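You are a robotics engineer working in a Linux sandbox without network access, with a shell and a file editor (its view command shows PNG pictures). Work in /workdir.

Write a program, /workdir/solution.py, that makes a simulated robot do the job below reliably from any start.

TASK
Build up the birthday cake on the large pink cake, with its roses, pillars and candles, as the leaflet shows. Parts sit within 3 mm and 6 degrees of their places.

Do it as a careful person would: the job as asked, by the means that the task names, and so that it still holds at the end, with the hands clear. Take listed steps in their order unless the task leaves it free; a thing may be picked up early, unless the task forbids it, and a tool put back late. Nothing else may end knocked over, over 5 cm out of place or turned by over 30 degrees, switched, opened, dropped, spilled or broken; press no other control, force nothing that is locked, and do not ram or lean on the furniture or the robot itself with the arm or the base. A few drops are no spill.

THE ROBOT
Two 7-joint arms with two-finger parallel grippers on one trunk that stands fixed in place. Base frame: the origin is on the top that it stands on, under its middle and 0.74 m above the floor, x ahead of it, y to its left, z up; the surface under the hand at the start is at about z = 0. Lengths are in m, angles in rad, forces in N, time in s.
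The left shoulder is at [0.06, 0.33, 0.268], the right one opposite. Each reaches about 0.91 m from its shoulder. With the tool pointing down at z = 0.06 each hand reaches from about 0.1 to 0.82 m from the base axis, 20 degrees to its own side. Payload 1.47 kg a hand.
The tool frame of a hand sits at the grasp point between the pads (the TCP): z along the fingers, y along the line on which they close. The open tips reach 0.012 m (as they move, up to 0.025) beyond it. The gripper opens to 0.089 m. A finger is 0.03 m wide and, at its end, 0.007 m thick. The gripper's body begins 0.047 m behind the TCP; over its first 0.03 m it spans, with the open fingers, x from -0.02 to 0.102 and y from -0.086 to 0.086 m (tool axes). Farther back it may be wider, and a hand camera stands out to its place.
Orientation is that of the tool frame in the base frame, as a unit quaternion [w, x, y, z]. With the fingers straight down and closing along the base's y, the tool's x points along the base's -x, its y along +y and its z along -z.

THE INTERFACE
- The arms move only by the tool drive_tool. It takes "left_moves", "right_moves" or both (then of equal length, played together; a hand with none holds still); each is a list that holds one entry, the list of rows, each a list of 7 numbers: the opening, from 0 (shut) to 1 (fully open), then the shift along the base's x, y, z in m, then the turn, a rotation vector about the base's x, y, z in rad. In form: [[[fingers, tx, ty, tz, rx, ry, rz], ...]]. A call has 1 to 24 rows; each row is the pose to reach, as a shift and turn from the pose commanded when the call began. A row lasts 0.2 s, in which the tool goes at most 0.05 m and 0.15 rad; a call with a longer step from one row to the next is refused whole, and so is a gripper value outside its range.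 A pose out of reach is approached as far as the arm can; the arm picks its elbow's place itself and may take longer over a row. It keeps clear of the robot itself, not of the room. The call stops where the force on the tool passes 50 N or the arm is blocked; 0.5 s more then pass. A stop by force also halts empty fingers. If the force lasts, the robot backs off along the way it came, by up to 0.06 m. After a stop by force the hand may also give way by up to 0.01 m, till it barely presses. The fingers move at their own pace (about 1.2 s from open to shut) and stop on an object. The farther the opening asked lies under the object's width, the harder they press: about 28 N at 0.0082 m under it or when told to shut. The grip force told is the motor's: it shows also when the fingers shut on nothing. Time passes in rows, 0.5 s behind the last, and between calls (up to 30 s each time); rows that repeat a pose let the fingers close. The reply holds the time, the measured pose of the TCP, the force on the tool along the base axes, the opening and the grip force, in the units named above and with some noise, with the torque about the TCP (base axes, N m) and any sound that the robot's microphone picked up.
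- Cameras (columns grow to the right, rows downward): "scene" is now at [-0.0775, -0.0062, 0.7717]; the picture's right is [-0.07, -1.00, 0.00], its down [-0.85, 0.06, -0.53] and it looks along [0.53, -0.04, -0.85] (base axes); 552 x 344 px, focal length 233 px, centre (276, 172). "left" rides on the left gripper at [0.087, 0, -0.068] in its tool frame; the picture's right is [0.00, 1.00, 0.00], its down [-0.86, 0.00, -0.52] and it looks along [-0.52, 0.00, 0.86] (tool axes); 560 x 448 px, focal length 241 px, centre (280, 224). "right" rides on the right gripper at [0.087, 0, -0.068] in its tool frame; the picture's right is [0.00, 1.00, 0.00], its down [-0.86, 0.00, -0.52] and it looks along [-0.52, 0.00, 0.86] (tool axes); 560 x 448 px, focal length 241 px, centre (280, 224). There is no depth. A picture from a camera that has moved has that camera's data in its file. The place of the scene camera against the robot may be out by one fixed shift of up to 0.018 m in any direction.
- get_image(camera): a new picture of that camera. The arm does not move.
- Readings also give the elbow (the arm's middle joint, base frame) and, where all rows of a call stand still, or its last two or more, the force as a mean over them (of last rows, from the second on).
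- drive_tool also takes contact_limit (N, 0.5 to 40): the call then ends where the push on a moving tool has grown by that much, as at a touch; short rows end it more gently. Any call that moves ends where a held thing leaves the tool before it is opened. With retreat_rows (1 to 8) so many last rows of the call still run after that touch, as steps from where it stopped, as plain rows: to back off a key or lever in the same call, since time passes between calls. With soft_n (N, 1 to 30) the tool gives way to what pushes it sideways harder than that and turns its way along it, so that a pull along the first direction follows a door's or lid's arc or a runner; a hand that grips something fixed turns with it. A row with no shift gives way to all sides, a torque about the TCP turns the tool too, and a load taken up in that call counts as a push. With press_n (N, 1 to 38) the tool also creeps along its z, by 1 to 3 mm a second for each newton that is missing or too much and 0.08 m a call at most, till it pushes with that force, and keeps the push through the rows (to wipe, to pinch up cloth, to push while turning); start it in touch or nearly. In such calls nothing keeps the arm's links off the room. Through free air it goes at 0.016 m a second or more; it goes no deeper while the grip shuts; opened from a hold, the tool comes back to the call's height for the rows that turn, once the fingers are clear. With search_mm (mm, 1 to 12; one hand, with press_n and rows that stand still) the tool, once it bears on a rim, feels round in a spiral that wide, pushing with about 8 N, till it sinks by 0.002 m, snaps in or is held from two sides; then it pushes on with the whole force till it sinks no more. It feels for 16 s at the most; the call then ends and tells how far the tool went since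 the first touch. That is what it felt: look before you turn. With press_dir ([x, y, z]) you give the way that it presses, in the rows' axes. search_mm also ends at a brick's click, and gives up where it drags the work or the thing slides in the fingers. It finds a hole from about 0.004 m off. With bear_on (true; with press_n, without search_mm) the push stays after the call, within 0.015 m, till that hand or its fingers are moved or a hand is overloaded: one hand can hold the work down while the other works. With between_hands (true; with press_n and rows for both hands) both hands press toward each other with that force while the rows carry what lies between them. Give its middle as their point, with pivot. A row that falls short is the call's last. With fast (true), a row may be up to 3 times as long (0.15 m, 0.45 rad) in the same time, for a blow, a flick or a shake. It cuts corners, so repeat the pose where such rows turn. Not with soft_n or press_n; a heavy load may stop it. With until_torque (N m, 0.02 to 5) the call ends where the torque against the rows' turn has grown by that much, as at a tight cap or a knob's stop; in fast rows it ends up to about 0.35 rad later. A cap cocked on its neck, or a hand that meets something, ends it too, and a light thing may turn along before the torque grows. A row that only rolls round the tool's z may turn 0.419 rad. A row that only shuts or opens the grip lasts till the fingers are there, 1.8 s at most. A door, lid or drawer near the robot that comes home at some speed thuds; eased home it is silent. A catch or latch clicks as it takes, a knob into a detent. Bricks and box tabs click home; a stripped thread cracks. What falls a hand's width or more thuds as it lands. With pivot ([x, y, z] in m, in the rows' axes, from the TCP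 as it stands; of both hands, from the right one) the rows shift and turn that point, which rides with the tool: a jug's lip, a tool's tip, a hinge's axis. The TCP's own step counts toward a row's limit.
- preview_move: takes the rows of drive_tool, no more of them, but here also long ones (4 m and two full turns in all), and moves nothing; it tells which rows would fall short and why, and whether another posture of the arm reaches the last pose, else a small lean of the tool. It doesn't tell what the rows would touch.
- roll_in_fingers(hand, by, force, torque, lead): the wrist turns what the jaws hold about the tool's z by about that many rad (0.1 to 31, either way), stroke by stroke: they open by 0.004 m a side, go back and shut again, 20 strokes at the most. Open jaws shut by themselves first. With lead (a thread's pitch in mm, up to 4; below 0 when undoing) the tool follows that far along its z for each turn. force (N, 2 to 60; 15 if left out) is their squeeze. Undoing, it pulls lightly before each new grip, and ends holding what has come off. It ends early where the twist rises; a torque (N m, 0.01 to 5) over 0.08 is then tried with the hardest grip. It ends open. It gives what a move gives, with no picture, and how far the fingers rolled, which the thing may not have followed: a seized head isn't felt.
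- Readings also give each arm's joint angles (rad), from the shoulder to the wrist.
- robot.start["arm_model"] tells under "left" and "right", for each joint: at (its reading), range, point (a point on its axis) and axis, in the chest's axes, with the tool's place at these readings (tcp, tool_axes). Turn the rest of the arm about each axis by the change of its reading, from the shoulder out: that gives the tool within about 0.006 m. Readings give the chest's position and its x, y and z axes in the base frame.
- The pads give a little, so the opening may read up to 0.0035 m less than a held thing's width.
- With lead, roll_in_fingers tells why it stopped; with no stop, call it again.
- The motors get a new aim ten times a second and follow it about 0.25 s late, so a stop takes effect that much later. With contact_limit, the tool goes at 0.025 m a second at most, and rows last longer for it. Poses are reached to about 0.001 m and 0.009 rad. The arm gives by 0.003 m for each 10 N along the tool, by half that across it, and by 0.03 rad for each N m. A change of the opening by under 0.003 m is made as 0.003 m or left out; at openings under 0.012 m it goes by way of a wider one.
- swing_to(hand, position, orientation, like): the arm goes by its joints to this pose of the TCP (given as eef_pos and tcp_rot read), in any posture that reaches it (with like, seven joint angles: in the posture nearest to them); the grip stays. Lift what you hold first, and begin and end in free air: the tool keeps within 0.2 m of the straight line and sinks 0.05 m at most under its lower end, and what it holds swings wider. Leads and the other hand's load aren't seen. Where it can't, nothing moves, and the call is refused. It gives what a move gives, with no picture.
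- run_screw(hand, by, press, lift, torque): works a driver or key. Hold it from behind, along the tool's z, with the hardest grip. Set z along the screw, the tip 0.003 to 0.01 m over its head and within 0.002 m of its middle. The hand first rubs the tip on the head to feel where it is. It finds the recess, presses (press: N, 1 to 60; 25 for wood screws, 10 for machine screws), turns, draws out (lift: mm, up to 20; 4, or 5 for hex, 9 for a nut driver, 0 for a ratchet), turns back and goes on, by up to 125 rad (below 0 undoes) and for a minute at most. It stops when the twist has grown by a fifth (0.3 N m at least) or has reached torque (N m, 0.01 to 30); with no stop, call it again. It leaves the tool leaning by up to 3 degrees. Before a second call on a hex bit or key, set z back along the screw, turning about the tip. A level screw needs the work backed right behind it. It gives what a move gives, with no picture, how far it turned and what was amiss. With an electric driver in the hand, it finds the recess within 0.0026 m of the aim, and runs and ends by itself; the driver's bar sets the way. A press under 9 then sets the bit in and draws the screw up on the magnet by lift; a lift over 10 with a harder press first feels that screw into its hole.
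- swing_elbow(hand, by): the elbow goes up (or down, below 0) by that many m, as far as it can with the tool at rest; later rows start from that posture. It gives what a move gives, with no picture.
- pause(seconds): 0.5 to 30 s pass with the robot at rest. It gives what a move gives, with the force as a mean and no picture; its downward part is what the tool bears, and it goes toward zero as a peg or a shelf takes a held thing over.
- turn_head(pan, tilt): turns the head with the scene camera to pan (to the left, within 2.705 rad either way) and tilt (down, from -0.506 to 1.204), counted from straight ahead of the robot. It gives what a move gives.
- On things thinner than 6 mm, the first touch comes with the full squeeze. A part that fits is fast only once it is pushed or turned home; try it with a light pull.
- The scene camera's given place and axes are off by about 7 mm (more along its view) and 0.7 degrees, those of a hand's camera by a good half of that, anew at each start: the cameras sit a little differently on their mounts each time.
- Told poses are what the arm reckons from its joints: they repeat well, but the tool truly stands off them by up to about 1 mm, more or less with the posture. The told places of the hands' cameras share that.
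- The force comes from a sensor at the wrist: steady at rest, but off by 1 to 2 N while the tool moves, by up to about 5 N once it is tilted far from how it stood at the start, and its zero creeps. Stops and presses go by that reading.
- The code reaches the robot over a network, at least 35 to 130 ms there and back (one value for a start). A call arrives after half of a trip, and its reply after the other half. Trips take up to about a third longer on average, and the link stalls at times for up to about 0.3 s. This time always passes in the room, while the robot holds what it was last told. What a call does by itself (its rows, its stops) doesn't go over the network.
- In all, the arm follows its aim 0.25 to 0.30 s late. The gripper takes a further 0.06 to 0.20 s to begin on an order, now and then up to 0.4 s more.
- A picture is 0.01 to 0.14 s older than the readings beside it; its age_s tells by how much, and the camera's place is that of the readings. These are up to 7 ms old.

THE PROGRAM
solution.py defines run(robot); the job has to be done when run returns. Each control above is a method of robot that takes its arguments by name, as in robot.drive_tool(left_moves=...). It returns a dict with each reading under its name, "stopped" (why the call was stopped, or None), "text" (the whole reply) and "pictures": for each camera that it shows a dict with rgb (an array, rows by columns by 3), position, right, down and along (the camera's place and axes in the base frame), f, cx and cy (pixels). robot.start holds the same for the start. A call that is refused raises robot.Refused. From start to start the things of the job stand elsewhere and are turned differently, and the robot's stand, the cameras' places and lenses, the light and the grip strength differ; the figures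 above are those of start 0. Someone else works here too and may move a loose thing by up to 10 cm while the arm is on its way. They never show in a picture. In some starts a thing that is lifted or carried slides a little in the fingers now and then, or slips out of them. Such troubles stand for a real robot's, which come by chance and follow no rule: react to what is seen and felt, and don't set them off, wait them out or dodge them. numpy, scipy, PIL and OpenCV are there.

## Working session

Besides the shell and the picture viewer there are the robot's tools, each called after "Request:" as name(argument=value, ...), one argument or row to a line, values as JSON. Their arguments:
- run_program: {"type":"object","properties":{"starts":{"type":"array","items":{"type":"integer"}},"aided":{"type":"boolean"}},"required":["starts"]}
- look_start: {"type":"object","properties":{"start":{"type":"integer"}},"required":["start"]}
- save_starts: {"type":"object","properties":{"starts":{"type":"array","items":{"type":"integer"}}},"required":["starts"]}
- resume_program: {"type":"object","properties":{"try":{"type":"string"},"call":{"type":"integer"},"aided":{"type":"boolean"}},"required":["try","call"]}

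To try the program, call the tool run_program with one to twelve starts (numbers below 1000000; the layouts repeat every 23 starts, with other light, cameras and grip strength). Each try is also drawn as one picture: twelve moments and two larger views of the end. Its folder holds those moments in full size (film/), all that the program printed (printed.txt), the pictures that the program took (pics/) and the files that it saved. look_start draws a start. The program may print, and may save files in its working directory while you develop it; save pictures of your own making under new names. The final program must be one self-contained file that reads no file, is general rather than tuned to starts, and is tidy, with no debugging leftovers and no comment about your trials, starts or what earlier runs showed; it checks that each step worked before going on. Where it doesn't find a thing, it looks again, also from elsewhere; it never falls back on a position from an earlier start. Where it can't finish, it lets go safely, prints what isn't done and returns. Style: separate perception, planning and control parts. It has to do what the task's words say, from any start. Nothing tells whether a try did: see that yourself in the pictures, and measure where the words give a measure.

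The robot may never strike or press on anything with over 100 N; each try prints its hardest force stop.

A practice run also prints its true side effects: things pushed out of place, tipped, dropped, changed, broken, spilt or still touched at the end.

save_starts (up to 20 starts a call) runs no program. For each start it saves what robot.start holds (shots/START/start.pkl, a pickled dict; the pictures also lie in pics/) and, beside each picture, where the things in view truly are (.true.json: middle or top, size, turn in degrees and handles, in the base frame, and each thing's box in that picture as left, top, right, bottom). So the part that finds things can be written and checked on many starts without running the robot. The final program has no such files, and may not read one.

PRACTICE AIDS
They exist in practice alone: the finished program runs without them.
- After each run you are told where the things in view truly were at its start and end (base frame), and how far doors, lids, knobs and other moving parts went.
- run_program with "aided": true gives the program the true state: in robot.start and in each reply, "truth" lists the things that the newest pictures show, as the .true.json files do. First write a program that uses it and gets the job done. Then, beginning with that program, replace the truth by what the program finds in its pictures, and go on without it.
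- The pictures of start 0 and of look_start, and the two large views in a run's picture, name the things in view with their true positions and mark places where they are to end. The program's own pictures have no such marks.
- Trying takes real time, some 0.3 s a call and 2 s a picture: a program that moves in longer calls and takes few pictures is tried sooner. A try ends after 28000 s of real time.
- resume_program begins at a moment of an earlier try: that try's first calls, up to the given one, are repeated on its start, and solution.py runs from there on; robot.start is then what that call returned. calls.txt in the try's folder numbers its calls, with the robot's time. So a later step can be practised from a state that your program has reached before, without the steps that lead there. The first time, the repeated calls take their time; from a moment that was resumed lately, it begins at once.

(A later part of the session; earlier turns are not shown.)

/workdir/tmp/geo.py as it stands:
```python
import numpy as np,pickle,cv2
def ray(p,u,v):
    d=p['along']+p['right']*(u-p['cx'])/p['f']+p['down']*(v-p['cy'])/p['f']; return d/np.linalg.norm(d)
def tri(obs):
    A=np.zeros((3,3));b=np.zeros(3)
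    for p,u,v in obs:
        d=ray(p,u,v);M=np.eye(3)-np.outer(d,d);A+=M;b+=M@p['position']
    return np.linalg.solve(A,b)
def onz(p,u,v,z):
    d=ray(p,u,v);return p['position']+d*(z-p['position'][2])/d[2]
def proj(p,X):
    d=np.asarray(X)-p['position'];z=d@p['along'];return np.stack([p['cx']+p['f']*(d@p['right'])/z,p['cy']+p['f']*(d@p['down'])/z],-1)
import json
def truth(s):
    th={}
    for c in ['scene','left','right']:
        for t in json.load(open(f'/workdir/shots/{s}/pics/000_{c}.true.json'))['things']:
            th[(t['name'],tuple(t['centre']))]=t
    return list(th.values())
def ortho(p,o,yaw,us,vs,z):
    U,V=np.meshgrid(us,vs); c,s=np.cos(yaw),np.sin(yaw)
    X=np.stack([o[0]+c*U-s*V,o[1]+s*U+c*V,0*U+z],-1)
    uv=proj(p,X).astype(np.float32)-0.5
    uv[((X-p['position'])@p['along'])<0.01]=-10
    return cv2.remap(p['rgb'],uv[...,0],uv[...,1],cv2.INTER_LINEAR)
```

```bash
cd /workdir && cat src/m_plan.py src/n_grasp.py
```

```text
# ======================================================================================
# Planning: postures, routes and viewpoints
# ======================================================================================

JOINT_WEIGHTS = np.array([1.0, 1.0, 1.0, 1.0, 0.7, 0.7, 0.4])
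ROUTE_GAP = 12 * MM


def camera_poses(mount, target, eyes, dips=(0.1, 0.4), rolls=12):
    """Tool poses (eyes, dips, rolls) that show the target from the eyes, `dip` above the picture's middle."""
    sight = axes_along(target - eyes)[:, None, None]
    spin = about(2, np.linspace(0, 2 * np.pi, rolls, endpoint=False))
    axes = sight @ spin @ about(0, -np.array(dips))[:, None]
    return frame(axes, eyes[:, None, None]) @ inverse(mount)


def strain(joints):
    """A cost for postures that lie near the wrist's limits or its singularity."""
    return (2 * np.maximum(np.abs(joints[..., [4, 6]]) - 1.9, 0).sum(-1)
            + 3 * np.maximum(0.45 - np.abs(joints[..., 5]), 0))


class Planner:
    """Finds postures and routes that keep the arms clear of the world and of each other."""

    def __init__(self, start, world):
        self.arms = {hand: Arm(start, hand) for hand in HANDS}
        self.world = world
        self.random = np.random.default_rng(0)

    def clearance(self, hand, joints, body, rival=None, ignore=()):
        """The least gap for each posture (n, 7); `body` and `rival` are the hand's and the other arm's balls."""
        centres, radii = self.arms[hand].balls(joints, body)
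        gaps = self.world.clearance(centres, radii, ignore)
        first_of_hand = len(Arm.BALL_RADII)
        own = self.apart(centres[:, first_of_hand:], radii[first_of_hand:], self.arms[hand].column)
        column = self.arms[OTHER[hand]].column
        other = self.apart(centres, radii, column if rival is None else np.vstack([column, rival]))
        return np.minimum(gaps, np.minimum(own, other))

    @staticmethod
    def apart(centres, radii, rival):
        """The least gap between each set of balls and the rival's; small balls are thinned out."""
        mine = (radii > 10 * MM) | (np.arange(len(radii)) % 3 == 0)
        rival = rival[(rival[:, 3] > 10 * MM) | (np.arange(len(rival)) % 3 == 0)]
        centres = centres[:, mine]
        squares = norm(centres)[..., None] ** 2 - 2 * centres @ rival[:, :3].T + norm(rival[:, :3]) ** 2
        return (np.sqrt(np.maximum(squares, 0)) - radii[mine, None] - rival[:, 3]).min((1, 2))

    def occupied(self, hand, joints, body):
        """The balls (x, y, z, radius) of the arm in each of the postures, as one list."""
        centres, radii = self.arms[hand].balls(np.atleast_2d(joints), body)
        return np.c_[centres.reshape(-1, 3), np.tile(radii, len(centres))]

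    def tracks(self, hand, paths):
        """For paths of poses (n, k, 4, 4): which can be followed, and with what joints (m, k, 7)."""
        joints, usable = self.arms[hand].postures(paths)
        joints, usable = np.swapaxes(joints, 1, 2), usable.all(1)
        usable &= np.abs(np.diff(joints, axis=2)).max((2, 3), initial=0) < 0.7
        return np.nonzero(usable)[0], joints[usable]

    def choose(self, hand, poses, costs, now, body, rival=None, count=4):
        """A few cheap and unlike poses that can be taken with a gap all round, as (cost, hand, pose, joints)."""
        index, joints = self.tracks(hand, poses[:, None])
        joints, found = joints[:, 0], []
        costs = costs[index] + 0.25 * norm((joints - now) * JOINT_WEIGHTS) + strain(joints)
        costs += 1.5 * self.crowding(hand, poses[index])
        order = np.argsort(costs)[:1500]
        for batch in np.split(order, range(60, len(order), 60)) if len(order) else ():
            for i in batch[self.clearance(hand, joints[batch], body, rival) >= ROUTE_GAP + 5 * MM]:
                if all(np.abs(joints[i] - option[3]).max() > 0.5 for option in found):
                    barred = self.clearance(hand, np.linspace(now, joints[i], 8), body, rival).min() < -0.03
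                    found.append((costs[i] + barred, hand, poses[index[i]], joints[i]))
            if len(found) >= count:
                break
        return sorted(found, key=lambda option: option[0])[:2 * count]

    def crowding(self, hand, tools):
        """How near the wrist comes to the other arm's shoulder, from 0 to 1."""
        wrists = tools[:, :3, 3] - 0.15 * tools[:, :3, 2]
        return ramp(norm((wrists - self.arms[OTHER[hand]].shoulder)[:, :2]), 0.5, 0.25)

    def viewpoints(self, hand, mount, points, blockers, earlier, ranges, elevations, now, body, rival):
        """Views of the points past the blockers, from another side than the earlier eyes; as `choose` gives them."""
        target = points.mean(0)
        azimuth, elevation, span = grid(np.arange(24) * np.pi / 12, elevations, ranges).T
        ways = direction(azimuth, elevation)
        eyes = target + ways * span[:, None]
        near = [solid for solid in blockers if solid.distance(target) < max(ranges)]
        hidden = np.mean([np.min([solid.hit(point, unit(eyes - point)) for solid in near], 0) < span for point in points], 0)
        costs = 8 * hidden + 10 * (span - ranges[0]) + np.abs(elevation - elevations[0])
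        for eye in earlier:
            costs += 3 * ramp(np.abs(ways @ unit(eye - target)), 0.3, 1) ** 2
        poses = camera_poses(mount, target, eyes, (0.15, 0.45))
        costs = np.broadcast_to(costs[:, None, None], poses.shape[:3])
        return self.choose(hand, poses.reshape(-1, 4, 4), costs.ravel(), now, body, rival)

    def route(self, hand, start, goal, body, rival):
        """Postures to swing through from start to goal, found on a small lazy roadmap; None if there are none."""
        arm = self.arms[hand]
        ends = self.clearance(hand, np.array([start, goal]), body, rival)
        blends = start + np.array([0, 1, 0.5, 0.25, 0.75])[:, None] * (goal - start)
        lift, fold = grid([0.12, 0.3, 0.55], [0, 1]).T
        detours = lift[:, None] * arm.signs * (np.outer(fold, np.eye(7)[3]) - np.eye(7)[1])
        vias = (blends[:, None] + detours).reshape(-1, 7)
        spread = self.random.normal(0, 1, (4, *vias.shape)) * [0.3, 0.15, 0, 0.3, 0.45, 0.4, 0.4]
        vias = np.vstack([vias, *(vias + spread)])
        vias = np.clip(vias, arm.low + arm.LIMIT_MARGIN, arm.high - arm.LIMIT_MARGIN)
        tools = arm.forward(vias)[0]
        fit = (self.clearance(hand, vias, body, rival) > ROUTE_GAP) & (tools[:, 2, 3] < 0.62) & (tools[:, 0, 3] > 0.1)
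        nodes = np.vstack([start, goal, vias[fit]])
        needs = np.r_[np.minimum(ends - 1 * MM, ROUTE_GAP), np.full(fit.sum(), ROUTE_GAP)]
        lengths = norm((nodes[:, None] - nodes) * JOINT_WEIGHTS) + 0.6
        checked = set()
        while len(checked) < 400:
            steps = shortest_path(lengths)
            if steps is None:
                break
            fresh = [edge for edge in zip(steps, steps[1:]) if edge not in checked]
            if not fresh:
                return nodes[steps[1:]]
            a, b = fresh[0]
            checked.add((a, b))
            if not self.edge_is_clear(hand, nodes[a], nodes[b], needs[a], needs[b], body, rival):
                lengths[a, b] = lengths[b, a] = np.inf
        return None

    def edge_is_clear(self, hand, a, b, need_a, need_b, body, rival):
        """Whether the straight way between two postures keeps its gap; near the ends theirs will do."""
        sweep = np.abs(b - a) @ [0.6, 0.6, 0.4, 0.5, 0.25, 0.25, 0.11]
        share = np.linspace(0, 1, 3 + int(sweep / 0.02))
        need = np.minimum(ROUTE_GAP, np.minimum(need_a + 0.05 * sweep * share, need_b + 0.05 * sweep * (1 - share)))
        return all((self.clearance(hand, a + share[some, None] * (b - a), body, rival) >= need[some]).all()
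                   for some in (np.s_[1::5], np.s_[:]))

    def is_direct(self, hand, a, b):
        """Whether the tool keeps as near the straight line between two postures as one swing has to."""
        tools = self.arms[hand].forward(np.linspace(a, b, 12))[0][:, :3, 3]
        stray = norm(tools - np.linspace(tools[0], tools[-1], 12)).max()
        return stray < 0.15 and tools[:, 2].min() > min(tools[0, 2], tools[-1, 2]) - 0.035


class Coverage:
    """Picks views, one after the other, that show a patch of the table from several sides."""

    def __init__(self, planner, mounts, points, heights, blockers=()):
        self.planner, self.points, self.blockers = planner, points, blockers
        self.seen = []
        self.options = {}
        middle = points.mean(0)
        for hand in HANDS:
            targets = points[planner.random.integers(len(points), size=110)]
            eyes = targets + planner.random.normal(0, 0.07, targets.shape)
            eyes[:, 2] = planner.random.uniform(*heights, len(eyes))
            poses = np.concatenate([camera_poses(mounts[hand], target + (middle - target) * 0.15, eye[None], [0.3], 10)
                                    for target, eye in zip(targets, eyes)]).reshape(-1, 4, 4)
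            places = poses[:, :3, 3]
            roomy = (places[:, 0] > 0.15) & (norm((places - planner.arms[OTHER[hand]].shoulder)[:, :2]) > 0.32)
            poses = poses[roomy & planner.arms[hand].postures(poses)[1].any(-1)]
            self.options[hand] = poses, *self.sight(poses @ mounts[hand])

    def sight(self, cameras):
        """How well each camera shows each point past the fingers, and along which ray."""
        rays = self.points - cameras[:, None, :3, 3]
        local, distance, rays = rays @ cameras[:, :3, :3], norm(rays), unit(rays)
        across, down = np.moveaxis(local[..., :2] / np.maximum(local[..., 2:], 1e-3), -1, 0)
        shown = (down > -0.82) & (((np.abs(across) < 1.05) & (down < 0.14)) | ((np.abs(across) < 0.28) & (down < 0.6)))
        for solid in self.blockers:
            shown &= np.array([solid.hit(camera[:3, 3], ray) for camera, ray in zip(cameras, rays)]) > distance
        return shown * np.minimum(0.38 / distance, 1) ** 2 * ramp(-rays[..., 2], 0.4, 0.7), rays

    def note(self, camera):
        self.seen.append([x[0] for x in self.sight(camera[None])])

    def next_views(self, hand, now, body):
        """The best views for this hand, as Planner.choose gives them."""
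        poses, gain, rays = self.options[hand]
        for earlier, earlier_rays in self.seen:
            alike = ramp(np.einsum('nmi,mi->nm', rays, earlier_rays), 0.85, 0.98)
            gain = gain * (1 - np.sqrt(earlier) * (0.45 + 0.5 * alike))
        far = np.maximum(norm(poses[:, :3, 3] - self.planner.arms[OTHER[hand]].shoulder), 0.1)
        near = norm(poses[:, :3, 3] - self.planner.arms[hand].shoulder)
        return self.planner.choose(hand, poses, near / far * 0.5 - 5 * np.log(gain.mean(1) + 1e-4), now, body)


def shortest_path(lengths):
    """The nodes of the shortest way from node 0 to node 1, or None."""
    cost, before = lengths[0].copy(), np.zeros(len(lengths), int)
    for _ in range(3):
        through = cost[:, None] + lengths
        better = through.min(0) < cost
        before[better], cost[better] = through.argmin(0)[better], through.min(0)[better]
    steps = [1]
    while steps[-1] != 0:
        steps.append(int(before[steps[-1]]))
    return steps[::-1] if np.isfinite(cost[1]) else None


# ======================================================================================
# Planning: taking parts and putting them down
# ======================================================================================

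LEAST_GAP = 1.3 * MM
STAND_OFF, LIFT, HOVER = 55 * MM, 45 * MM, 20 * MM
Move = collections.namedtuple('Move', 'cost hand hold opening tool joints')
Move.__doc__ = """A hand's pose at a part, the part's pose in the hand, and the postures from there back to free air."""


def spins(count):
    return frame(about(2, np.linspace(0, 2 * np.pi, count, endpoint=False)))


def backed(tools, distances):
    """The tool poses (n, 4, 4), drawn back along the fingers by each of the distances."""
    return tools[:, None] @ frame(origin=-np.outer(distances, UP))


def raised(poses, heights):
    return shifted(poses[:, None], np.outer(heights, UP))


@functools.cache
def holds_of(shape):
    """Ways to pinch a shape: its poses in the tool frame, the widths between the pads, and their costs."""
    pitch, depth, across, inset = grid(np.radians(np.arange(-170, 181, 10)), shape.grips,
                                       np.array([-9, 0, 9]) * MM, np.array([4.5, 8, 13]) * MM).T
    widths = np.round(2 * shape.radius_at(depth), 4)
    tips, axes = finger_reach(widths), about(1, pitch)
    holds = frame(axes, np.c_[across, 0 * across, tips - inset] - axes[..., 2] * depth[:, None])
    levels = np.linspace(0, shape.length, 73)
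    line = transform(holds, np.outer(levels, UP))
    within = np.minimum(PAD_HALF_WIDTH - np.abs(line[..., 0]), tips[:, None] - line[..., 2])
    excess = 2 * shape.radius_at(levels) - widths[:, None]
    bearing = np.where(np.abs(excess) < 1.2 * MM, np.clip(within, 0, 7 * MM), 0)
    costs = 0.6 * ramp(bearing.max(1), 7 * MM, 4 * MM) + 0.4 * ramp(bearing.sum(1) * levels[1], 6e-5, 1e-5)
    costs += 0.6 * ramp(widths, 0.6 * shape.radius_at(shape.grips[0]) * 2, 0)
    usable = ~((within > -3 * MM) & (excess > 1.5 * MM)).any(1) & (line[..., 2].min(1) > -28 * MM)
    return holds[usable], widths[usable], costs[usable]


def endwise_holds(shape):
    """The same for holds with one pad on either end, which serve to fetch a part out of a corner."""
    across, inset = grid(np.array([-10, -5, 0, 5, 10]) * MM, np.array([5, 8]) * MM).T
    origins = np.c_[across, np.full(len(inset), shape.length / 2), finger_reach(shape.length) - inset]
    return frame(about(0, np.pi / 2), origins), np.full(len(inset), shape.length), 1.5 + ramp(np.abs(across), 0, 15 * MM)


def pinched(hold, shape):
    """The hold that results when the pads shut on a part: it comes to lie midway between them."""
    endwise = abs(hold[1, 2]) > 0.7
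    axis = unit(hold[:3, 2] * ([0, 1, 0] if endwise else [1, 0, 1]))
    depth = shape.length / 2 if endwise else np.clip((UP * finger_reach(0.02) - hold[:3, 3]) @ hold[:3, 2], 0, shape.length)
    axes = axes_along(axis, UP if endwise else np.cross([0, 1, 0], axis))
    return frame(axes, (hold[:3, 3] + hold[:3, 2] * depth) * [1, 0, 1] - axis * depth)


def release_opening(shape, holds):
    """How far the fingers open to leave a part in each of the holds."""
    endwise = np.abs(holds[..., 1, 2]) > 0.7
    return np.where(endwise, shape.length, 2 * shape.radius_at(shape.grips).max()) + 9 * MM


class Handling:
    """Chooses how to take a part so that it can also be put where it has to go.

    `whim` blurs the costs, so that a way that has failed is not chosen over and over.
    """

    def __init__(self, planner):
        self.planner, self.world, self.whim = planner, planner.world, 0.0

    def rate(self, hand, paths, openings, ignore):
        """Which paths (n, k, 4, 4) the hand can follow: indices, joints (m, k, 7), and costs for want of room.

        A path's first pose is its tightest.
        """
        index, gaps = np.arange(len(paths)), np.full(len(paths), World.ROOM)
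        for step in range(paths.shape[1]):
            for opening in np.unique(openings[index]):
                rows, body = index[openings[index] == opening], hand_balls(opening)
                room = self.world.clearance(transform(paths[rows, step], body[:, :3]), body[:, 3], ignore)
                gaps[rows] = np.minimum(gaps[rows], room)
            index = index[gaps[index] >= LEAST_GAP]
        kept, joints = self.planner.tracks(hand, paths[index])
        index = index[kept]
        if len(index):
            room = self.planner.clearance(hand, joints[:, 0], hand_balls(WIDEST)[-40:], None, ignore)
            index, joints = index[room > 4 * MM], joints[room > 4 * MM]
        tightness = 2 * ramp(gaps[index], 4 * MM, LEAST_GAP) + 0.8 * ramp(gaps[index], 10 * MM, 3 * MM)
        return index, joints, tightness + strain(joints).max(1, initial=0)

    def cheapest(self, hand, holds, number, paths, openings, costs, count, ignore=()):
        """Up to `count` moves in different holds, cheapest first; path i is made in hold number[i]."""
        tools = paths[:, 0]
        costs = costs + 0.5 * (1 + tools[:, 2, 2]) + 1.5 * self.planner.crowding(hand, tools)
        costs += self.planner.random.normal(0, self.whim, len(costs))
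        lowest = transform(tools, hand_balls(openings.min())[::12, :3])[..., 2].min(1)
        order = np.flatnonzero((tools[:, 2, 2] < 0.1) & (lowest > 0))
        order, best = order[np.argsort(costs[order])], {}
        for batch in np.split(order, range(300, len(order), 300)) if len(order) else ():
            if len(best) >= count and costs[batch[0]] + 0.5 > sorted(move.cost for move in best.values())[count - 1]:
                break
            batch = batch[self.planner.arms[hand].postures(tools[batch])[1].any(-1)]
            for i, joints, extra in zip(*self.rate(hand, paths[batch], openings[batch], ignore)):
                i = batch[i]
                if number[i] not in best or costs[i] + extra < best[number[i]].cost:
                    best[number[i]] = Move(costs[i] + extra, hand, holds[number[i]], openings[i], tools[i], joints)
        return sorted(best.values(), key=lambda move: move.cost)[:count]

    def picks(self, hand, thing, holds, widths, costs, count):
        """The cheapest moves that take the thing in one of the holds."""
        number, spin, slack = grid(range(len(holds)), range(24), [0, 1]).T
        tools = thing.pose @ spins(24)[spin] @ inverse(holds)[number]
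        paths = np.concatenate([backed(tools, [0, 12 * MM, 28 * MM]), raised(tools, [LIFT]), backed(tools, [STAND_OFF])], 1)
        openings = np.minimum(widths[number] + np.array([6.5, 15])[slack] * MM, WIDEST)
        return self.cheapest(hand, holds, number, paths, openings, costs[number] + 0.4 * (1 - slack), count)

    def eased(self, hand, tool, pick):
        """The pose for a pick after a last look: the given one, or one as near to it as there is room for."""
        turned = frame(pick.tool[:3, :3], tool[:3, 3] + (tool - pick.tool)[:3, 2] * finger_reach(pick.opening))
        tools = np.vstack([[tool, turned], raised(turned[None], [0.7 * MM, 1.5 * MM])[0], [pick.tool]])
        index = self.rate(hand, backed(tools, [0, 12 * MM]), np.full(len(tools), pick.opening), ())[0]
        return tools[index.min()] if len(index) else turned

    def put(self, hand, thing, holds, hold_costs, goals, costs, rise):
        """The cheapest move that brings the thing down to one of the goals in one of the holds, or None."""
        number, goal = grid(range(len(holds)), range(len(goals))).T
        paths = raised(goals[goal] @ inverse(holds)[number], [0, rise / 3, rise])
        openings = release_opening(thing.shape, holds)[number]
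        moves = self.cheapest(hand, holds, number, paths, openings, hold_costs[number] + costs[goal], 1, [thing])
        return moves[0] if moves else None

    def insertion(self, hand, thing, holds, hold_costs, seats, now=None):
        """A move into one of the seats: all the way if there is room for the fingers, else far enough to stand.

        Seats far from the robot are favoured, as the near ones would bar the way to them. If the
        thing's pose is given as `now`, it is turned about its axis as little as may be.
        """
        entry, poses = thing.shape.entry, np.array([seat.pose for seat in seats])
        if now is not None and thing.shape is not PLATE:
            poses = frame(axes_along(-UP, now[:3, 0]), poses[:, :3, 3])
        goals = (poses[:, None] @ spins(4 if thing.shape is PLATE else 24)).reshape(-1, 4, 4)
        costs = 20 * thing.shape.length * ramp(goals[:, 0, 3] - poses[:, 0, 3].max(), 0, -0.06)
        if now is not None:
            costs += 1.5 * np.sqrt(angle_between(goals[:, :3, 0], now[:3, 0] * [1, 1, 0]))
        shorts = np.array([0, entry - 11 * MM] if entry > 15 * MM else [0])
        costs = np.add.outer(costs, 0.9 * (shorts > 0)).ravel()
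        return self.put(hand, thing, holds, hold_costs, raised(goals, shorts).reshape(-1, 4, 4), costs, entry + LIFT)

    def tamping(self, thing, seat):
        """A move that sets the shut fingers of either hand on top of a part in its seat, or None."""
        holds = frame(about(1, np.radians([0, 20, -20])), UP * finger_reach(0))
        number, spin = grid(range(len(holds)), range(24)).T
        paths = raised((seat.pose @ spins(24))[spin] @ inverse(holds)[number], [0, LIFT / 3, LIFT])
        moves = [move for hand in HANDS
                 for move in self.cheapest(hand, holds, number, paths, np.zeros(len(paths)), 2.0 * (number > 0), 1, [thing])]
        return min(moves, key=lambda move: move.cost, default=None)

    def laying(self, hand, thing, holds, hold_costs, spots):
        """A move that lays the thing at one of the spots, pointing toward the arm so that it is easy to take."""
        inward = azimuth_of(self.planner.arms[hand].shoulder - spots)
        spot, swing, slope, roll = grid(range(len(spots)), np.arange(-2, 3) * 0.7, [0, 0.45], np.arange(4) * np.pi / 2).T
        spot, shape = spot.astype(int), thing.shape
        axes = direction(inward[spot] + swing, slope)
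        lowest = (np.outer(np.sin(slope), shape.depths) - np.outer(np.cos(slope), shape.radii)).min(1)
        tops = spots[spot] - axes * [1, 1, 0] * shape.length / 2 + np.outer(1.5 * MM - lowest, UP)
        goals = frame(axes_along(axes, UP) @ about(2, roll), tops)
        return self.put(hand, thing, holds, hold_costs, goals, 0.3 * np.abs(swing) + slope, LIFT)

    def free_spots(self, hand, board, thing, count=8):
        """Roomy places on the mat or just beside it that suit the hand, best first."""
        spots = transform(board, grid(np.arange(-0.38, 0.39, 0.02), np.arange(-0.22, 0.11, 0.02), [0]))
        mat = self.world.platforms(board[:3, 3], 0)[0]
        level = np.stack([level_under(spots + 0.04 * way, [mat]) for way in circle(8)])
        spots = (spots * [1, 1, 0] + level[0, :, None] * UP)[np.ptp(level, axis=0) == 0]
        room = np.min([solid.distance(spots + 0.02 * UP) for solid in self.world.solids([thing]) if solid is not mat], 0)
        span = norm((spots - self.planner.arms[hand].shoulder)[:, :2])
        costs = ramp(room, 0.09, 0.04) + 3 * np.abs(span - 0.48) + 10 * (room < 0.045)
        chosen = []
        while len(chosen) < count:
            chosen.append(spots[costs.argmin()])
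            costs = costs + 2 * ramp(norm(spots - chosen[-1]), 0.06, 0)
        return np.array(chosen)

    def paired(self, thing, onward, inserting):
        """The cheapest pick, by either hand, and the put that `onward(hand, holds, costs)` finds for it; or None."""
        holds, widths, costs = holds_of(thing.shape)
        if not inserting:
            holds, widths, costs = map(np.concatenate, zip(holds_of(thing.shape), endwise_holds(thing.shape)))
        pitches = angle_between(holds[:, :3, 2], UP)
        apt = pitches < (1.65 if inserting else np.inf)
        costs = costs + 0.5 * (pitches if inserting else np.abs(pitches - np.pi / 2))
        for count in (25, len(holds)):
            pairs = []
            for hand in HANDS:
                picks = self.picks(hand, thing, holds[apt], widths[apt], costs[apt], count)
                put = picks and onward(hand, np.array([pick.hold for pick in picks]), np.array([pick.cost for pick in picks]))
                pairs += [(pick, put) for pick in picks if put and (pick.hold == put.hold).all()]
            if pairs:
                return min(pairs, key=lambda pair: pair[1].cost)
        return None
```

```bash
cd /workdir && cat tmp/dev.py tmp/devlog.py tmp/r1.py tmp/build.sh tmp/load.py; ls runs | tail; ls runs/013_start0 | head -30
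```

```text
import os, traceback
KEY={'red rose':'red sugar','yellow rose':'yellow sugar','pillar':'pillar','holder':'holder','candle':'twist','plate':'separator','small cake':'small white','large cake':'large pink'}
SHAPES={s.name:s for s in (PLATE,*ROSES.values(),CANDLE,PILLAR,HOLDER,BIG_CAKE,SMALL_CAKE,FOOT,BOARD)}
G={}
def vs(shape,pose):
    T=[x for x in (G['robot'].truth or []) if KEY[shape.name] in x['name']]
    c=pose[:3,3]+pose[:3,2]*(0.039 if shape is PLATE else shape.length)/2; tilt=np.degrees(angle_between(pose[:3,2],-UP))
    if not T: return f'at {np.round(c,4)} tilt {tilt:.0f}'
    x=min(T,key=lambda x:norm(c-x['centre'])); return f'at {np.round(c,3)} err {np.round((c-x["centre"])*1000,1)} tilt {tilt:.0f}/{x.get("tilt")}'
def desc(m): return None if m is None else f'{m.hand[0]} {"E" if abs(m.hold[1,2])>.7 else "b"}{np.degrees(np.arctan2(m.hold[0,2],m.hold[2,2])):.0f} t{np.degrees(angle_between(m.tool[:3,2],-UP)):.0f} w{m.opening*1000:.0f} c{m.cost:.1f}'
def hook(owner,name,before=None,after=None):
    f=owner[name] if isinstance(owner,dict) else getattr(owner,name)
    def g(*a,**k):
        if before: before(*a,**k)
        r=f(*a,**k)
        if after: after(r,*a,**k)
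        return r
    owner.__setitem__(name,g) if isinstance(owner,dict) else setattr(owner,name,g)
class Pk(pickle.Pickler):
    def persistent_id(s,o):
        if isinstance(o,Shape): return ('shape',o.name)
        if isinstance(o,type) and o.__name__ in globals() and globals()[o.__name__] is o: return ('class',o.__name__)
        if isinstance(o,np.ndarray) and o.dtype==np.float32 and o.ndim>1 and o.size>10000: return ('none',0)
class Upk(pickle.Unpickler):
    def persistent_load(s,p): return SHAPES[p[1]] if p[0]=='shape' else globals()[p[1]] if p[0]=='class' else None
def dump(name,o):
    with open(name,'wb') as f: Pk(f).dump(o)
def save_state(b,tag):
    n=G['robot'].n; sc=b.scout
    dump(f'state{n}.pkl',dict(items=b.world.items,scout={k:v for k,v in vars(sc).items() if k not in('arms','planner','world','random')},arms={k:v for k,v in vars(b.arms).items() if k not in ('robot','planner')},held=b.held,n=n,start={k:v for k,v in G['start'].items() if k in('arm_model','chest axes','chest position')}))
    log(f'== STATE {n} {tag} t={b.arms.reading.get("clock")} rt={time.time()-G["robot"].t0:.0f}')
def load_state(robot,path):
    d=Upk(open(path,'rb')).load(); robot.start={**robot.start,**d['start']}; b=Builder(robot); G['start']=d['start']
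    b.world.items[:]=d['items']; b.world.floor=0.0; vars(b.scout).update(d['scout']); vars(b.arms).update(d['arms']); b.held=d['held']; robot.n=d['n']; return b
def pic(r,arms,hand):
    r.n=G['robot'].n; r.cast=arms.casts.get(hand); r.truth=G['robot'].truth; dump(f'view{r.n}.pkl',r)
hook(Arms,'picture',after=pic)
hook(Builder,'advance',before=lambda b,seats:save_state(b,f'{seats[0].shape.name} {len(seats)}'))
hook(Builder,'recover',before=lambda b,t:log('!! TROUBLE',type(t).__name__,t))
hook(Builder,'choose',after=lambda r,b,seat:log('* plan',r[0].name,desc(r[1]),'>',desc(r[2])))
hook(Scout,'inspect',before=lambda s,t:log('* inspect',t.name,vs(t.shape,t.pose)),after=lambda r,s,t:log('*   ->',vs(t.shape,t.pose),[v.n for v in r]))
hook(Scout,'check',after=lambda r,s,t,v:log('* check',vs(t.shape,t.pose),v[-1].n))
hook(globals(),'find_parts',after=lambda r,sh,*a:log('* found',sh.name,np.round([f for f,t in r],2)))
hook(globals(),'find_mat',after=lambda r,*a:log('* mat',round(r[1],2)))
hook(globals(),'calibrate',after=lambda r,*a:log('* calib',round(r[2],2),vs(BIG_CAKE,r[0])))
hook(Landmarks,'offset',after=lambda r,m,v,**k:log('* offset',v.hand,v.n,np.round(r[0]*1000,1),round(r[1],2),f'd={norm(v.eye-m.focus):.2f} el={np.degrees(np.arcsin(unit(v.eye-m.focus)[2])):.0f}'))
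def _held(r,sh,views,pose,rnd):
    log('* held',vs(sh,r[0]),f'fit {r[1]:.2f} moved',np.round((r[0]-pose)[:3,3]*1000,1),f'{np.degrees(angle_between(r[0][:3,2],pose[:3,2])):.1f}'); dump(f'held{G["robot"].n}.pkl',dict(shape=sh,views=[(v.n,v.pose) for v in views],pose=r[0],prior=pose,items=G['b'].world.items))
hook(globals(),'fit_held',after=_held)
hook(globals(),'turn_to_feet',after=lambda r,v,p:log('* feet',round(r[1],2),np.degrees(azimuth_of(r[0][:3,0]))%90))
hook(Arms,'press',after=lambda r,*a:log('* pressed, short',round(r*1000,1)))
hook(Handling,'tamping',after=lambda r,*a:log('* TAMP',desc(r)))
hook(Builder,'confirm',after=lambda r,b,h,t,seat:log('* SEATED',t.name,vs(t.shape,seat.pose)))
hook(globals(),'height_over_seat',after=lambda r,*a:log('* height',round(r[0]*1000,1),round(r[1],2)))
def begin(robot,resume=None):
    robot=G['robot']=Spy(robot); G['start']=robot.start
    G['b']=b=load_state(robot,resume) if resume else Builder(robot)
    return b
import pickle, time
_LOG = open('log.txt', 'a', buffering=1)
def log(*a):
    with np.printoptions(precision=4, suppress=True, linewidth=200):
        print(*a, file=_LOG)
class Spy:
    """dev only: logs every call"""
    def __init__(s, robot):
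        s.r = robot; s.start = robot.start; s.Refused = robot.Refused; s.n = 0; s.t0 = time.time(); s.truth = None; s.cpu = time.process_time()
    def __getattr__(s, name):
        f = getattr(s.r, name)
        def call(**kw):
            s.n += 1; cpu = time.process_time() - s.cpu
            try: o = f(**kw)
            except s.Refused as e:
                log(f'#{s.n}', name, 'REFUSED', e); s.n -= 1; raise
            s.cpu = time.process_time()
            s.truth = o.get('truth', s.truth)
            hs = [h for h in HANDS if kw.get('hand') == h or h + '_moves' in kw]
            txt = f'   #{s.n} {name} rt={time.time()-s.t0:.0f} cpu={cpu:.1f} t={o.get("clock")} ' + ' '.join(f'{k}={v}' for k, v in kw.items() if k not in ('left_moves','right_moves','position','orientation','like','hand'))
            for h in hs:
                if name == 'drive_tool': txt += f' {h} n={len(kw[h+"_moves"][0])} d={np.round(np.array(kw[h+"_moves"][0][-1][1:4])*1000,1)}'
                if name == 'swing_to': txt += f' {h} err={np.round((np.array(o[h+"_eef_pos"])-kw["position"])*1000,1)} dq={np.abs(np.array(o[h+"_joint angles"])-kw["like"]).max():.2f}'
                txt += f' p={o[h+"_eef_pos"]} F={o.get(h+"_mean force",o[h+"_force"])} w={o[h+"_opening"]} q={np.round(o[h+"_joint angles"],2).tolist()}'
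            if o.get('stopped'): txt += ' STOPPED ' + str(o['stopped'])
            odd = {k: v for k, v in o.items() if not k.startswith(('left_','right_','chest','head','truth','text','pictures','clock','stopped','arm_model')) and 'allow' not in k}
            if odd: txt += ' ' + str(odd)
            log(txt); return o
        return call
class Stop(Exception): pass
def run(robot):
    b=begin(robot)
    def guard(b,seat):
        if seat[0].shape is SMALL_CAKE: raise Stop()
    hook(Builder,'choose',before=guard)
    try: b.build()
    except Exception: log(traceback.format_exc()); print(traceback.format_exc()[-300:])
#!/bin/bash
# usage: build.sh [extra files]  -> solution.py
cd /workdir; cat src/[a-x]_*.py "$@" > solution.py; python3 -m py_compile solution.py && wc -l solution.py
import glob,pickle,time,sys,json
exec(''.join(open(f).read() for f in sorted(glob.glob('/workdir/src/[a-x]_*.py'))))
np.set_printoptions(precision=4,suppress=True,linewidth=170)
sys.path.insert(0,'/workdir/tmp')
from tile import tile
from geo import truth
def start(s): return pickle.load(open(f'/workdir/shots/{s}/start.pkl','rb'))
def data(path):
    d=pickle.load(open(path,'rb')); V=[]
    for x in d['views']:
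        v=View.__new__(View); v.__dict__.update(x); V.append(v); v.tints=tints_of(v.rgb)
        v.robot=[Box(p,h) if n=='Box' else Ball(p[:3,3],h) for n,p,h in v.robot] if isinstance(v.robot,list) else []
    d['views']=V; return d
def bgr(v): return np.ascontiguousarray(v.rgb[:,:,::-1])
SURV={int(p.split('start')[1].split('/')[0]):p for p in glob.glob('/workdir/runs/011_start*/data.pkl')}
def alltruth(d,s=None):
    T={}
    for v in d['views']:
        for t in v.truth or []: T[(t['name'],tuple(t['centre']))]=t
    return list(T.values())
def readtool(v):
    i=0 if v.hand=='left' else 1; n=len(v.robot)//2
    return v.robot[i*n+17].pose@inverse(hand_boxes(0.0888)[0][0].pose)
def calibrated(s):
    import os
    d=data(SURV[s]); V=[v for v in d['views'] if v.hand]; f=f'/workdir/tmp/cal{s}.pkl'
    for v in V: v.tool=frame(v.tool[:3,:3],readtool(v)[:3,3])
    if not os.path.exists(f):
        S=[v.past() for v in V]
        pose,m,ok=calibrate(S,find_pink_disc(S,d['mat']))
        for v in V: v.pose=v.tool@m[v.hand]
        if not first_hole_is_red([v.past() for v in V],pose): pose=pose@frame(about(2,np.pi))
        pickle.dump((pose,m),open(f,'wb'))
    d['cake'],d['mounts']=pickle.load(open(f,'rb'))
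    for v in V: v.pose=v.tool@d['mounts'][v.hand]
    d['hand']=V; d['scenes']=[View(d['start']['pictures']['scene']),d['views'][-1]]; d['truth']=alltruth(d)
    return d

def laid(s):
    d=calibrated(s); board,lf,casts=pickle.load(open(f'/workdir/tmp/lay{s}.pkl','rb'))
    for v in d['hand']: v.tints=v.tints-casts[v.hand].astype(np.float32)
    w=World(); w.floor=0; w.add(board_at(board)); w.add(leaflet_at(lf)); w.add(Thing(BIG_CAKE,d['cake']))
    c=transform(board,STAND_PLACE[None])[0]*[1,1,0]+UP*0.093
    sp,fit=match_holes([v.past() for v in d['hand']],SMALL_CAKE,upright(c),0.02,np.radians(np.arange(0,90,1.0)))
    w.add(Thing(SMALL_CAKE,sp)); d.update(world=w,board=board,leaflet=lf,small=sp,smallfit=fit); return d
KEY={'red rose':'red sugar','yellow rose':'yellow sugar','pillar':'pillar','holder':'holder','candle':'twist','plate':'separator'}
def centre(t): return t.point((0.039 if t.shape is PLATE else t.shape.length)/2)
def match(t,T):
    c=centre(t); T=[x for x in T if KEY[t.name] in x['name']]
    if not T: return None,np.ones(3),0
    x=min(T,key=lambda x:norm(c-x['centre'])); return x,c-x['centre'],np.degrees(angle_between(t.axis,-UP))-x['tilt']
def draw(im,v,t,col=(255,0,255),k=1,o=(0,0)):
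    ol=outline_of(t.shape); tw=v.eye-t.top; i=int(round(angle_between(tw,t.axis)/ol.STEP))
    for p in v.project(t.top+ol.points[i,:48]@axes_along(t.axis,tw).T): cv2.circle(im,tuple(np.round(((p-o+.5)*k-.5)*16).astype(int)),12,col,-1,cv2.LINE_AA,4)
def crop(v,t,half=None,out=150,extra=()):
    p=v.project(t.point(t.shape.length/2)); half=half or int(max(t.shape.length*.75,t.shape.radius*1.3)*v.focal/norm(v.eye-t.top)); o=np.round(p).astype(int)-half; k=out/(2*half)
    M=np.array([[k,0,-o[0]*k+(k-1)/2],[0,k,-o[1]*k+(k-1)/2]],float); im=cv2.warpAffine(bgr(v),M,(out,out),flags=cv2.INTER_CUBIC)
    draw(im,v,t,k=k,o=o)
    for e in extra: draw(im,v,e,(0,255,0),k,o)
    return im
011_start3
011_start4
011_start6
011_start7
011_start9
012_start0
013_start0
013_start19
013_start3
013_start4
calls.txt
film
film.png
held112.pkl
held121.pkl
held157.pkl
held192.pkl
held202.pkl
held209.pkl
held216.pkl
held226.pkl
held232.pkl
held238.pkl
held247.pkl
held256.pkl
held268.pkl
held75.pkl
log.txt
pics
printed.txt
solution.py
state131.pkl
state167.pkl
state260.pkl
state269.pkl
state49.pkl
state85.pkl
view108.pkl
view112.pkl
view118.pkl
```

```bash
cd /workdir && grep -v '^   #' runs/013_start3/log.txt | tail -50 | cut -c1-170; cat runs/013_start3/printed.txt | tail -5
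```

```text
* offset left 498 [ 2.7 -1.   0.9] 0.03 d=0.10 el=8
* offset right 501 [ 3.6 -1.7 -4.4] 0.24 d=0.15 el=40
* held at [ 0.502 -0.041  0.147] err [-0.3  0.4 -0.1] tilt 16/14 fit 0.13 moved [-1.4  1.7 -0.1] 15.4
* offset left 504 [-2.3  1.8 -3.2] 0.04 d=0.12 el=19
* offset right 507 [ 4.2  2.  -1.9] 0.13 d=0.15 el=40
!! TROUBLE Lost a large cake is missing
== STATE 507 pillar 4 t=746.1 rt=1184
* offset left 510 [-3.8  3.5 -3.5] 0.02 d=0.12 el=19
* offset right 513 [ 4.6  2.3 -1.9] 0.12 d=0.15 el=40
!! TROUBLE Lost a large cake is missing
== STATE 513 pillar 4 t=751.4 rt=1206
* offset left 516 [-3.2  3.3 -4. ] 0.03 d=0.12 el=19
* offset right 519 [ 4.5  2.2 -2. ] 0.12 d=0.15 el=40
!! TROUBLE Lost a large cake is missing
== STATE 519 pillar 4 t=756.1 rt=1224
* offset left 522 [-3.1  2.  -3.4] 0.06 d=0.12 el=19
* offset right 525 [ 4.4  2.1 -1.9] 0.13 d=0.15 el=40
!! TROUBLE Lost a large cake is missing
== STATE 525 pillar 4 t=761.4 rt=1244
* offset left 529 [-1.6  3.9 -4.9] 0.05 d=0.12 el=20
* offset right 532 [ 3.6 -0.1 -3.1] 0.14 d=0.15 el=40
!! TROUBLE Lost a large cake is missing
== STATE 532 pillar 4 t=768.3 rt=1272
* offset left 535 [-6.6  3.7 -0.2] 0.02 d=0.12 el=19
* offset right 538 [ 3.4 -0.3 -3.2] 0.13 d=0.15 el=40
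Traceback (most recent call last):
  File "solution.py", line 2250, in run
    try: b.build()
         ~~~~~~~^^
  File "solution.py", line 1969, in build
    self.complete(step)
    ~~~~~~~~~~~~~^^^^^^
  File "solution.py", line 1976, in complete
    raise trouble or Setback(f'a {free[0].shape.name} would not go into its place')
  File "solution.py", line 1982, in complete
    self.advance(free)
    ~~~~~~~~~~~~^^^^^^
  File "solution.py", line 2200, in g
    r=f(*a,**k)
  File "solution.py", line 2001, in advance
    self.insert(hand, thing, min(seats, key=lambda seat: norm((put.tool @ put.hold - seat.pose)[:3, 3])), put)
    ~~~~~~~~~~~^^^^^^^^^^^^^^^^^^^^^^^^^^^^^^^^^^^^^^^^^^^^^^^^^^^^^^^^^^^^^^^^^^^^^^^^^^^^^^^^^^^^^^^^^^^^^^^
  File "solution.py", line 2122, in insert
    put = self.align(hand, thing, seat, put)
  File "solution.py", line 2104, in align
    views = self.scout.register(self.scout.watch(hand, thing, seat, put.joints), seat, thing.solids)
  File "solution.py", line 1907, in register
    raise Lost(BIG_CAKE, self.cake.top)
<run_path>.Lost: a large cake is missing

    views = self.scout.register(self.scout.watch(hand, thing, seat, put.joints), seat, thing.solids)
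  File "solution.py", line 1907, in register
    raise Lost(BIG_CAKE, self.cake.top)
<run_path>.Lost: a large cake is missing
```

View /workdir/runs/013_start3/film.png

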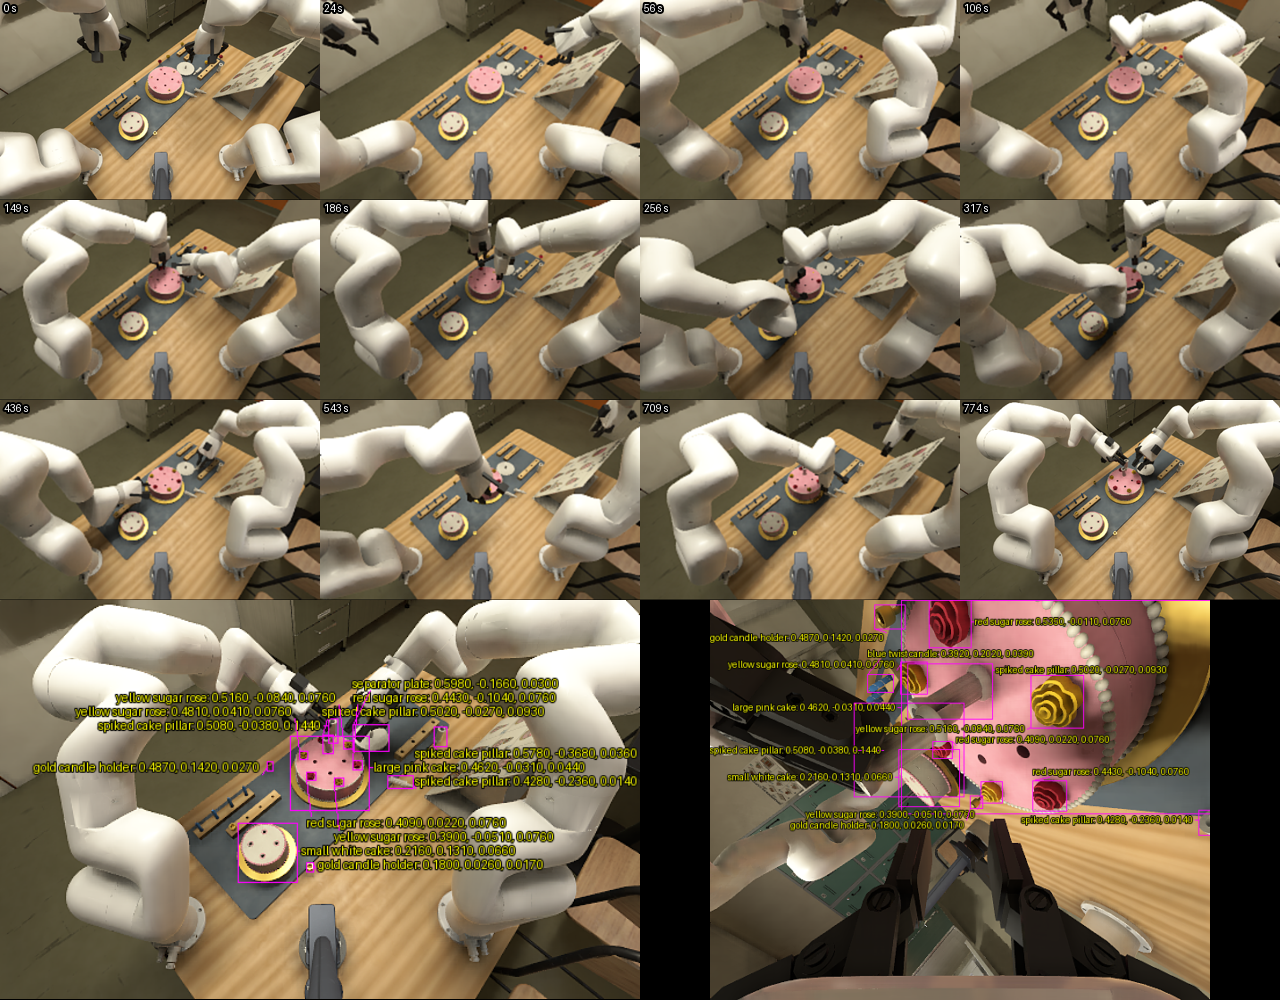

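```bash
cd /workdir && grep -v '^   #' runs/013_start3/log.txt | grep -E 'calib|SEATED|height|pressed|TAMP|STATE' | cut -c1-150 | head -50; python3 - <<'E'
import json,glob
for s in range(20):
    f=glob.glob(f'/workdir/shots/{s}/**/*scene*.true.json',recursive=True)
    if not f: continue
    d=json.load(open(f[0])); T=d if isinstance(d,list) else d.get('things',d)
    print(s,[(t['name'][:5],t['centre'][2],t['size']) for t in T if 'cake' in t['name'] and 'pillar' not in t['name']])
E
```

```text
* calib 1.0 at [ 0.463 -0.032  0.049] err [ 0.2  0.4 -0.5] tilt 0/0
== STATE 49 red rose 6 t=74.5 rt=166
* pressed, short -0.4
* height 0.3 0.72
* SEATED red rose at [ 0.535 -0.012  0.086] err [-1.  -0.3 -0.5] tilt 0/0
== STATE 85 red rose 5 t=154.3 rt=264
* pressed, short 0.1
* height 1.0 0.74
* SEATED red rose at [ 0.444 -0.104  0.086] err [ 0.   1.4 -0.5] tilt 0/0
== STATE 137 red rose 4 t=217.1 rt=360
* pressed, short -0.6
* height 0.0 0.69
* SEATED red rose at [0.41  0.021 0.086] err [-0.1  0.1 -0.5] tilt 0/0
== STATE 174 yellow rose 3 t=267.7 rt=432
* pressed, short 0.3
* height 0.3 0.57
* SEATED yellow rose at [ 0.516 -0.085  0.086] err [-0.   0.2 -0.5] tilt 0/0
== STATE 213 yellow rose 2 t=317.2 rt=507
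* pressed, short -0.2
* height 0.5 0.54
* SEATED yellow rose at [0.483 0.041 0.086] err [ 0.1 -0.2 -0.5] tilt 0/0
== STATE 248 yellow rose 1 t=366.3 rt=594
* pressed, short 0.3
* height 0.3 0.64
* SEATED yellow rose at [ 0.39  -0.051  0.086] err [-0.5  0.  -0.5] tilt 0/0
== STATE 283 pillar 4 t=413.6 rt=668
* pressed, short 0.0
* height 0.5 0.01
* height 1.0 0.06
== STATE 392 pillar 4 t=574.8 rt=884
== STATE 462 pillar 4 t=685.9 rt=1050
== STATE 488 pillar 4 t=728.7 rt=1120
== STATE 494 pillar 4 t=733.5 rt=1135
== STATE 507 pillar 4 t=746.1 rt=1184
== STATE 513 pillar 4 t=751.4 rt=1206
== STATE 519 pillar 4 t=756.1 rt=1224
== STATE 525 pillar 4 t=761.4 rt=1244
== STATE 532 pillar 4 t=768.3 rt=1272
0 [('large', 0.049, [0.23, 0.23, 0.077]), ('small', 0.066, [0.144, 0.144, 0.055])]
1 [('large', 0.049, [0.23, 0.23, 0.077]), ('small', 0.066, [0.144, 0.144, 0.055])]
2 [('large', 0.049, [0.23, 0.23, 0.077]), ('small', 0.066, [0.144, 0.144, 0.055])]
3 [('large', 0.049, [0.23, 0.23, 0.077]), ('small', 0.066, [0.144, 0.144, 0.055])]
4 [('large', 0.049, [0.23, 0.23, 0.077]), ('small', 0.066, [0.144, 0.144, 0.055])]
5 [('large', 0.049, [0.23, 0.23, 0.077]), ('small', 0.066, [0.144, 0.144, 0.055])]
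6 [('large', 0.049, [0.23, 0.23, 0.077]), ('small', 0.066, [0.144, 0.144, 0.055])]
7 [('large', 0.049, [0.23, 0.23, 0.077]), ('small', 0.066, [0.144, 0.144, 0.055])]
8 [('large', 0.049, [0.23, 0.23, 0.077]), ('small', 0.066, [0.144, 0.144, 0.055])]
9 [('large', 0.049, [0.23, 0.23, 0.077]), ('small', 0.066, [0.144, 0.144, 0.055])]
10 [('large', 0.049, [0.23, 0.23, 0.077]), ('small', 0.066, [0.144, 0.144, 0.055])]
11 [('large', 0.049, [0.23, 0.23, 0.077]), ('small', 0.066, [0.144, 0.144, 0.055])]
12 [('large', 0.049, [0.23, 0.23, 0.077]), ('small', 0.066, [0.144, 0.144, 0.055])]
13 [('large', 0.049, [0.23, 0.23, 0.077]), ('small', 0.066, [0.144, 0.144, 0.055])]
14 [('large', 0.049, [0.23, 0.23, 0.077]), ('small', 0.066, [0.144, 0.144, 0.055])]
15 [('large', 0.049, [0.23, 0.23, 0.077]), ('small', 0.066, [0.144, 0.144, 0.055])]
16 [('large', 0.049, [0.23, 0.23, 0.077]), ('small', 0.066, [0.144, 0.144, 0.055])]
17 [('large', 0.049, [0.23, 0.23, 0.077]), ('small', 0.066, [0.144, 0.144, 0.055])]
18 [('large', 0.049, [0.23, 0.23, 0.077]), ('small', 0.066, [0.144, 0.144, 0.055])]
19 [('large', 0.049, [0.23, 0.23, 0.077]), ('small', 0.066, [0.144, 0.144, 0.055])]
```

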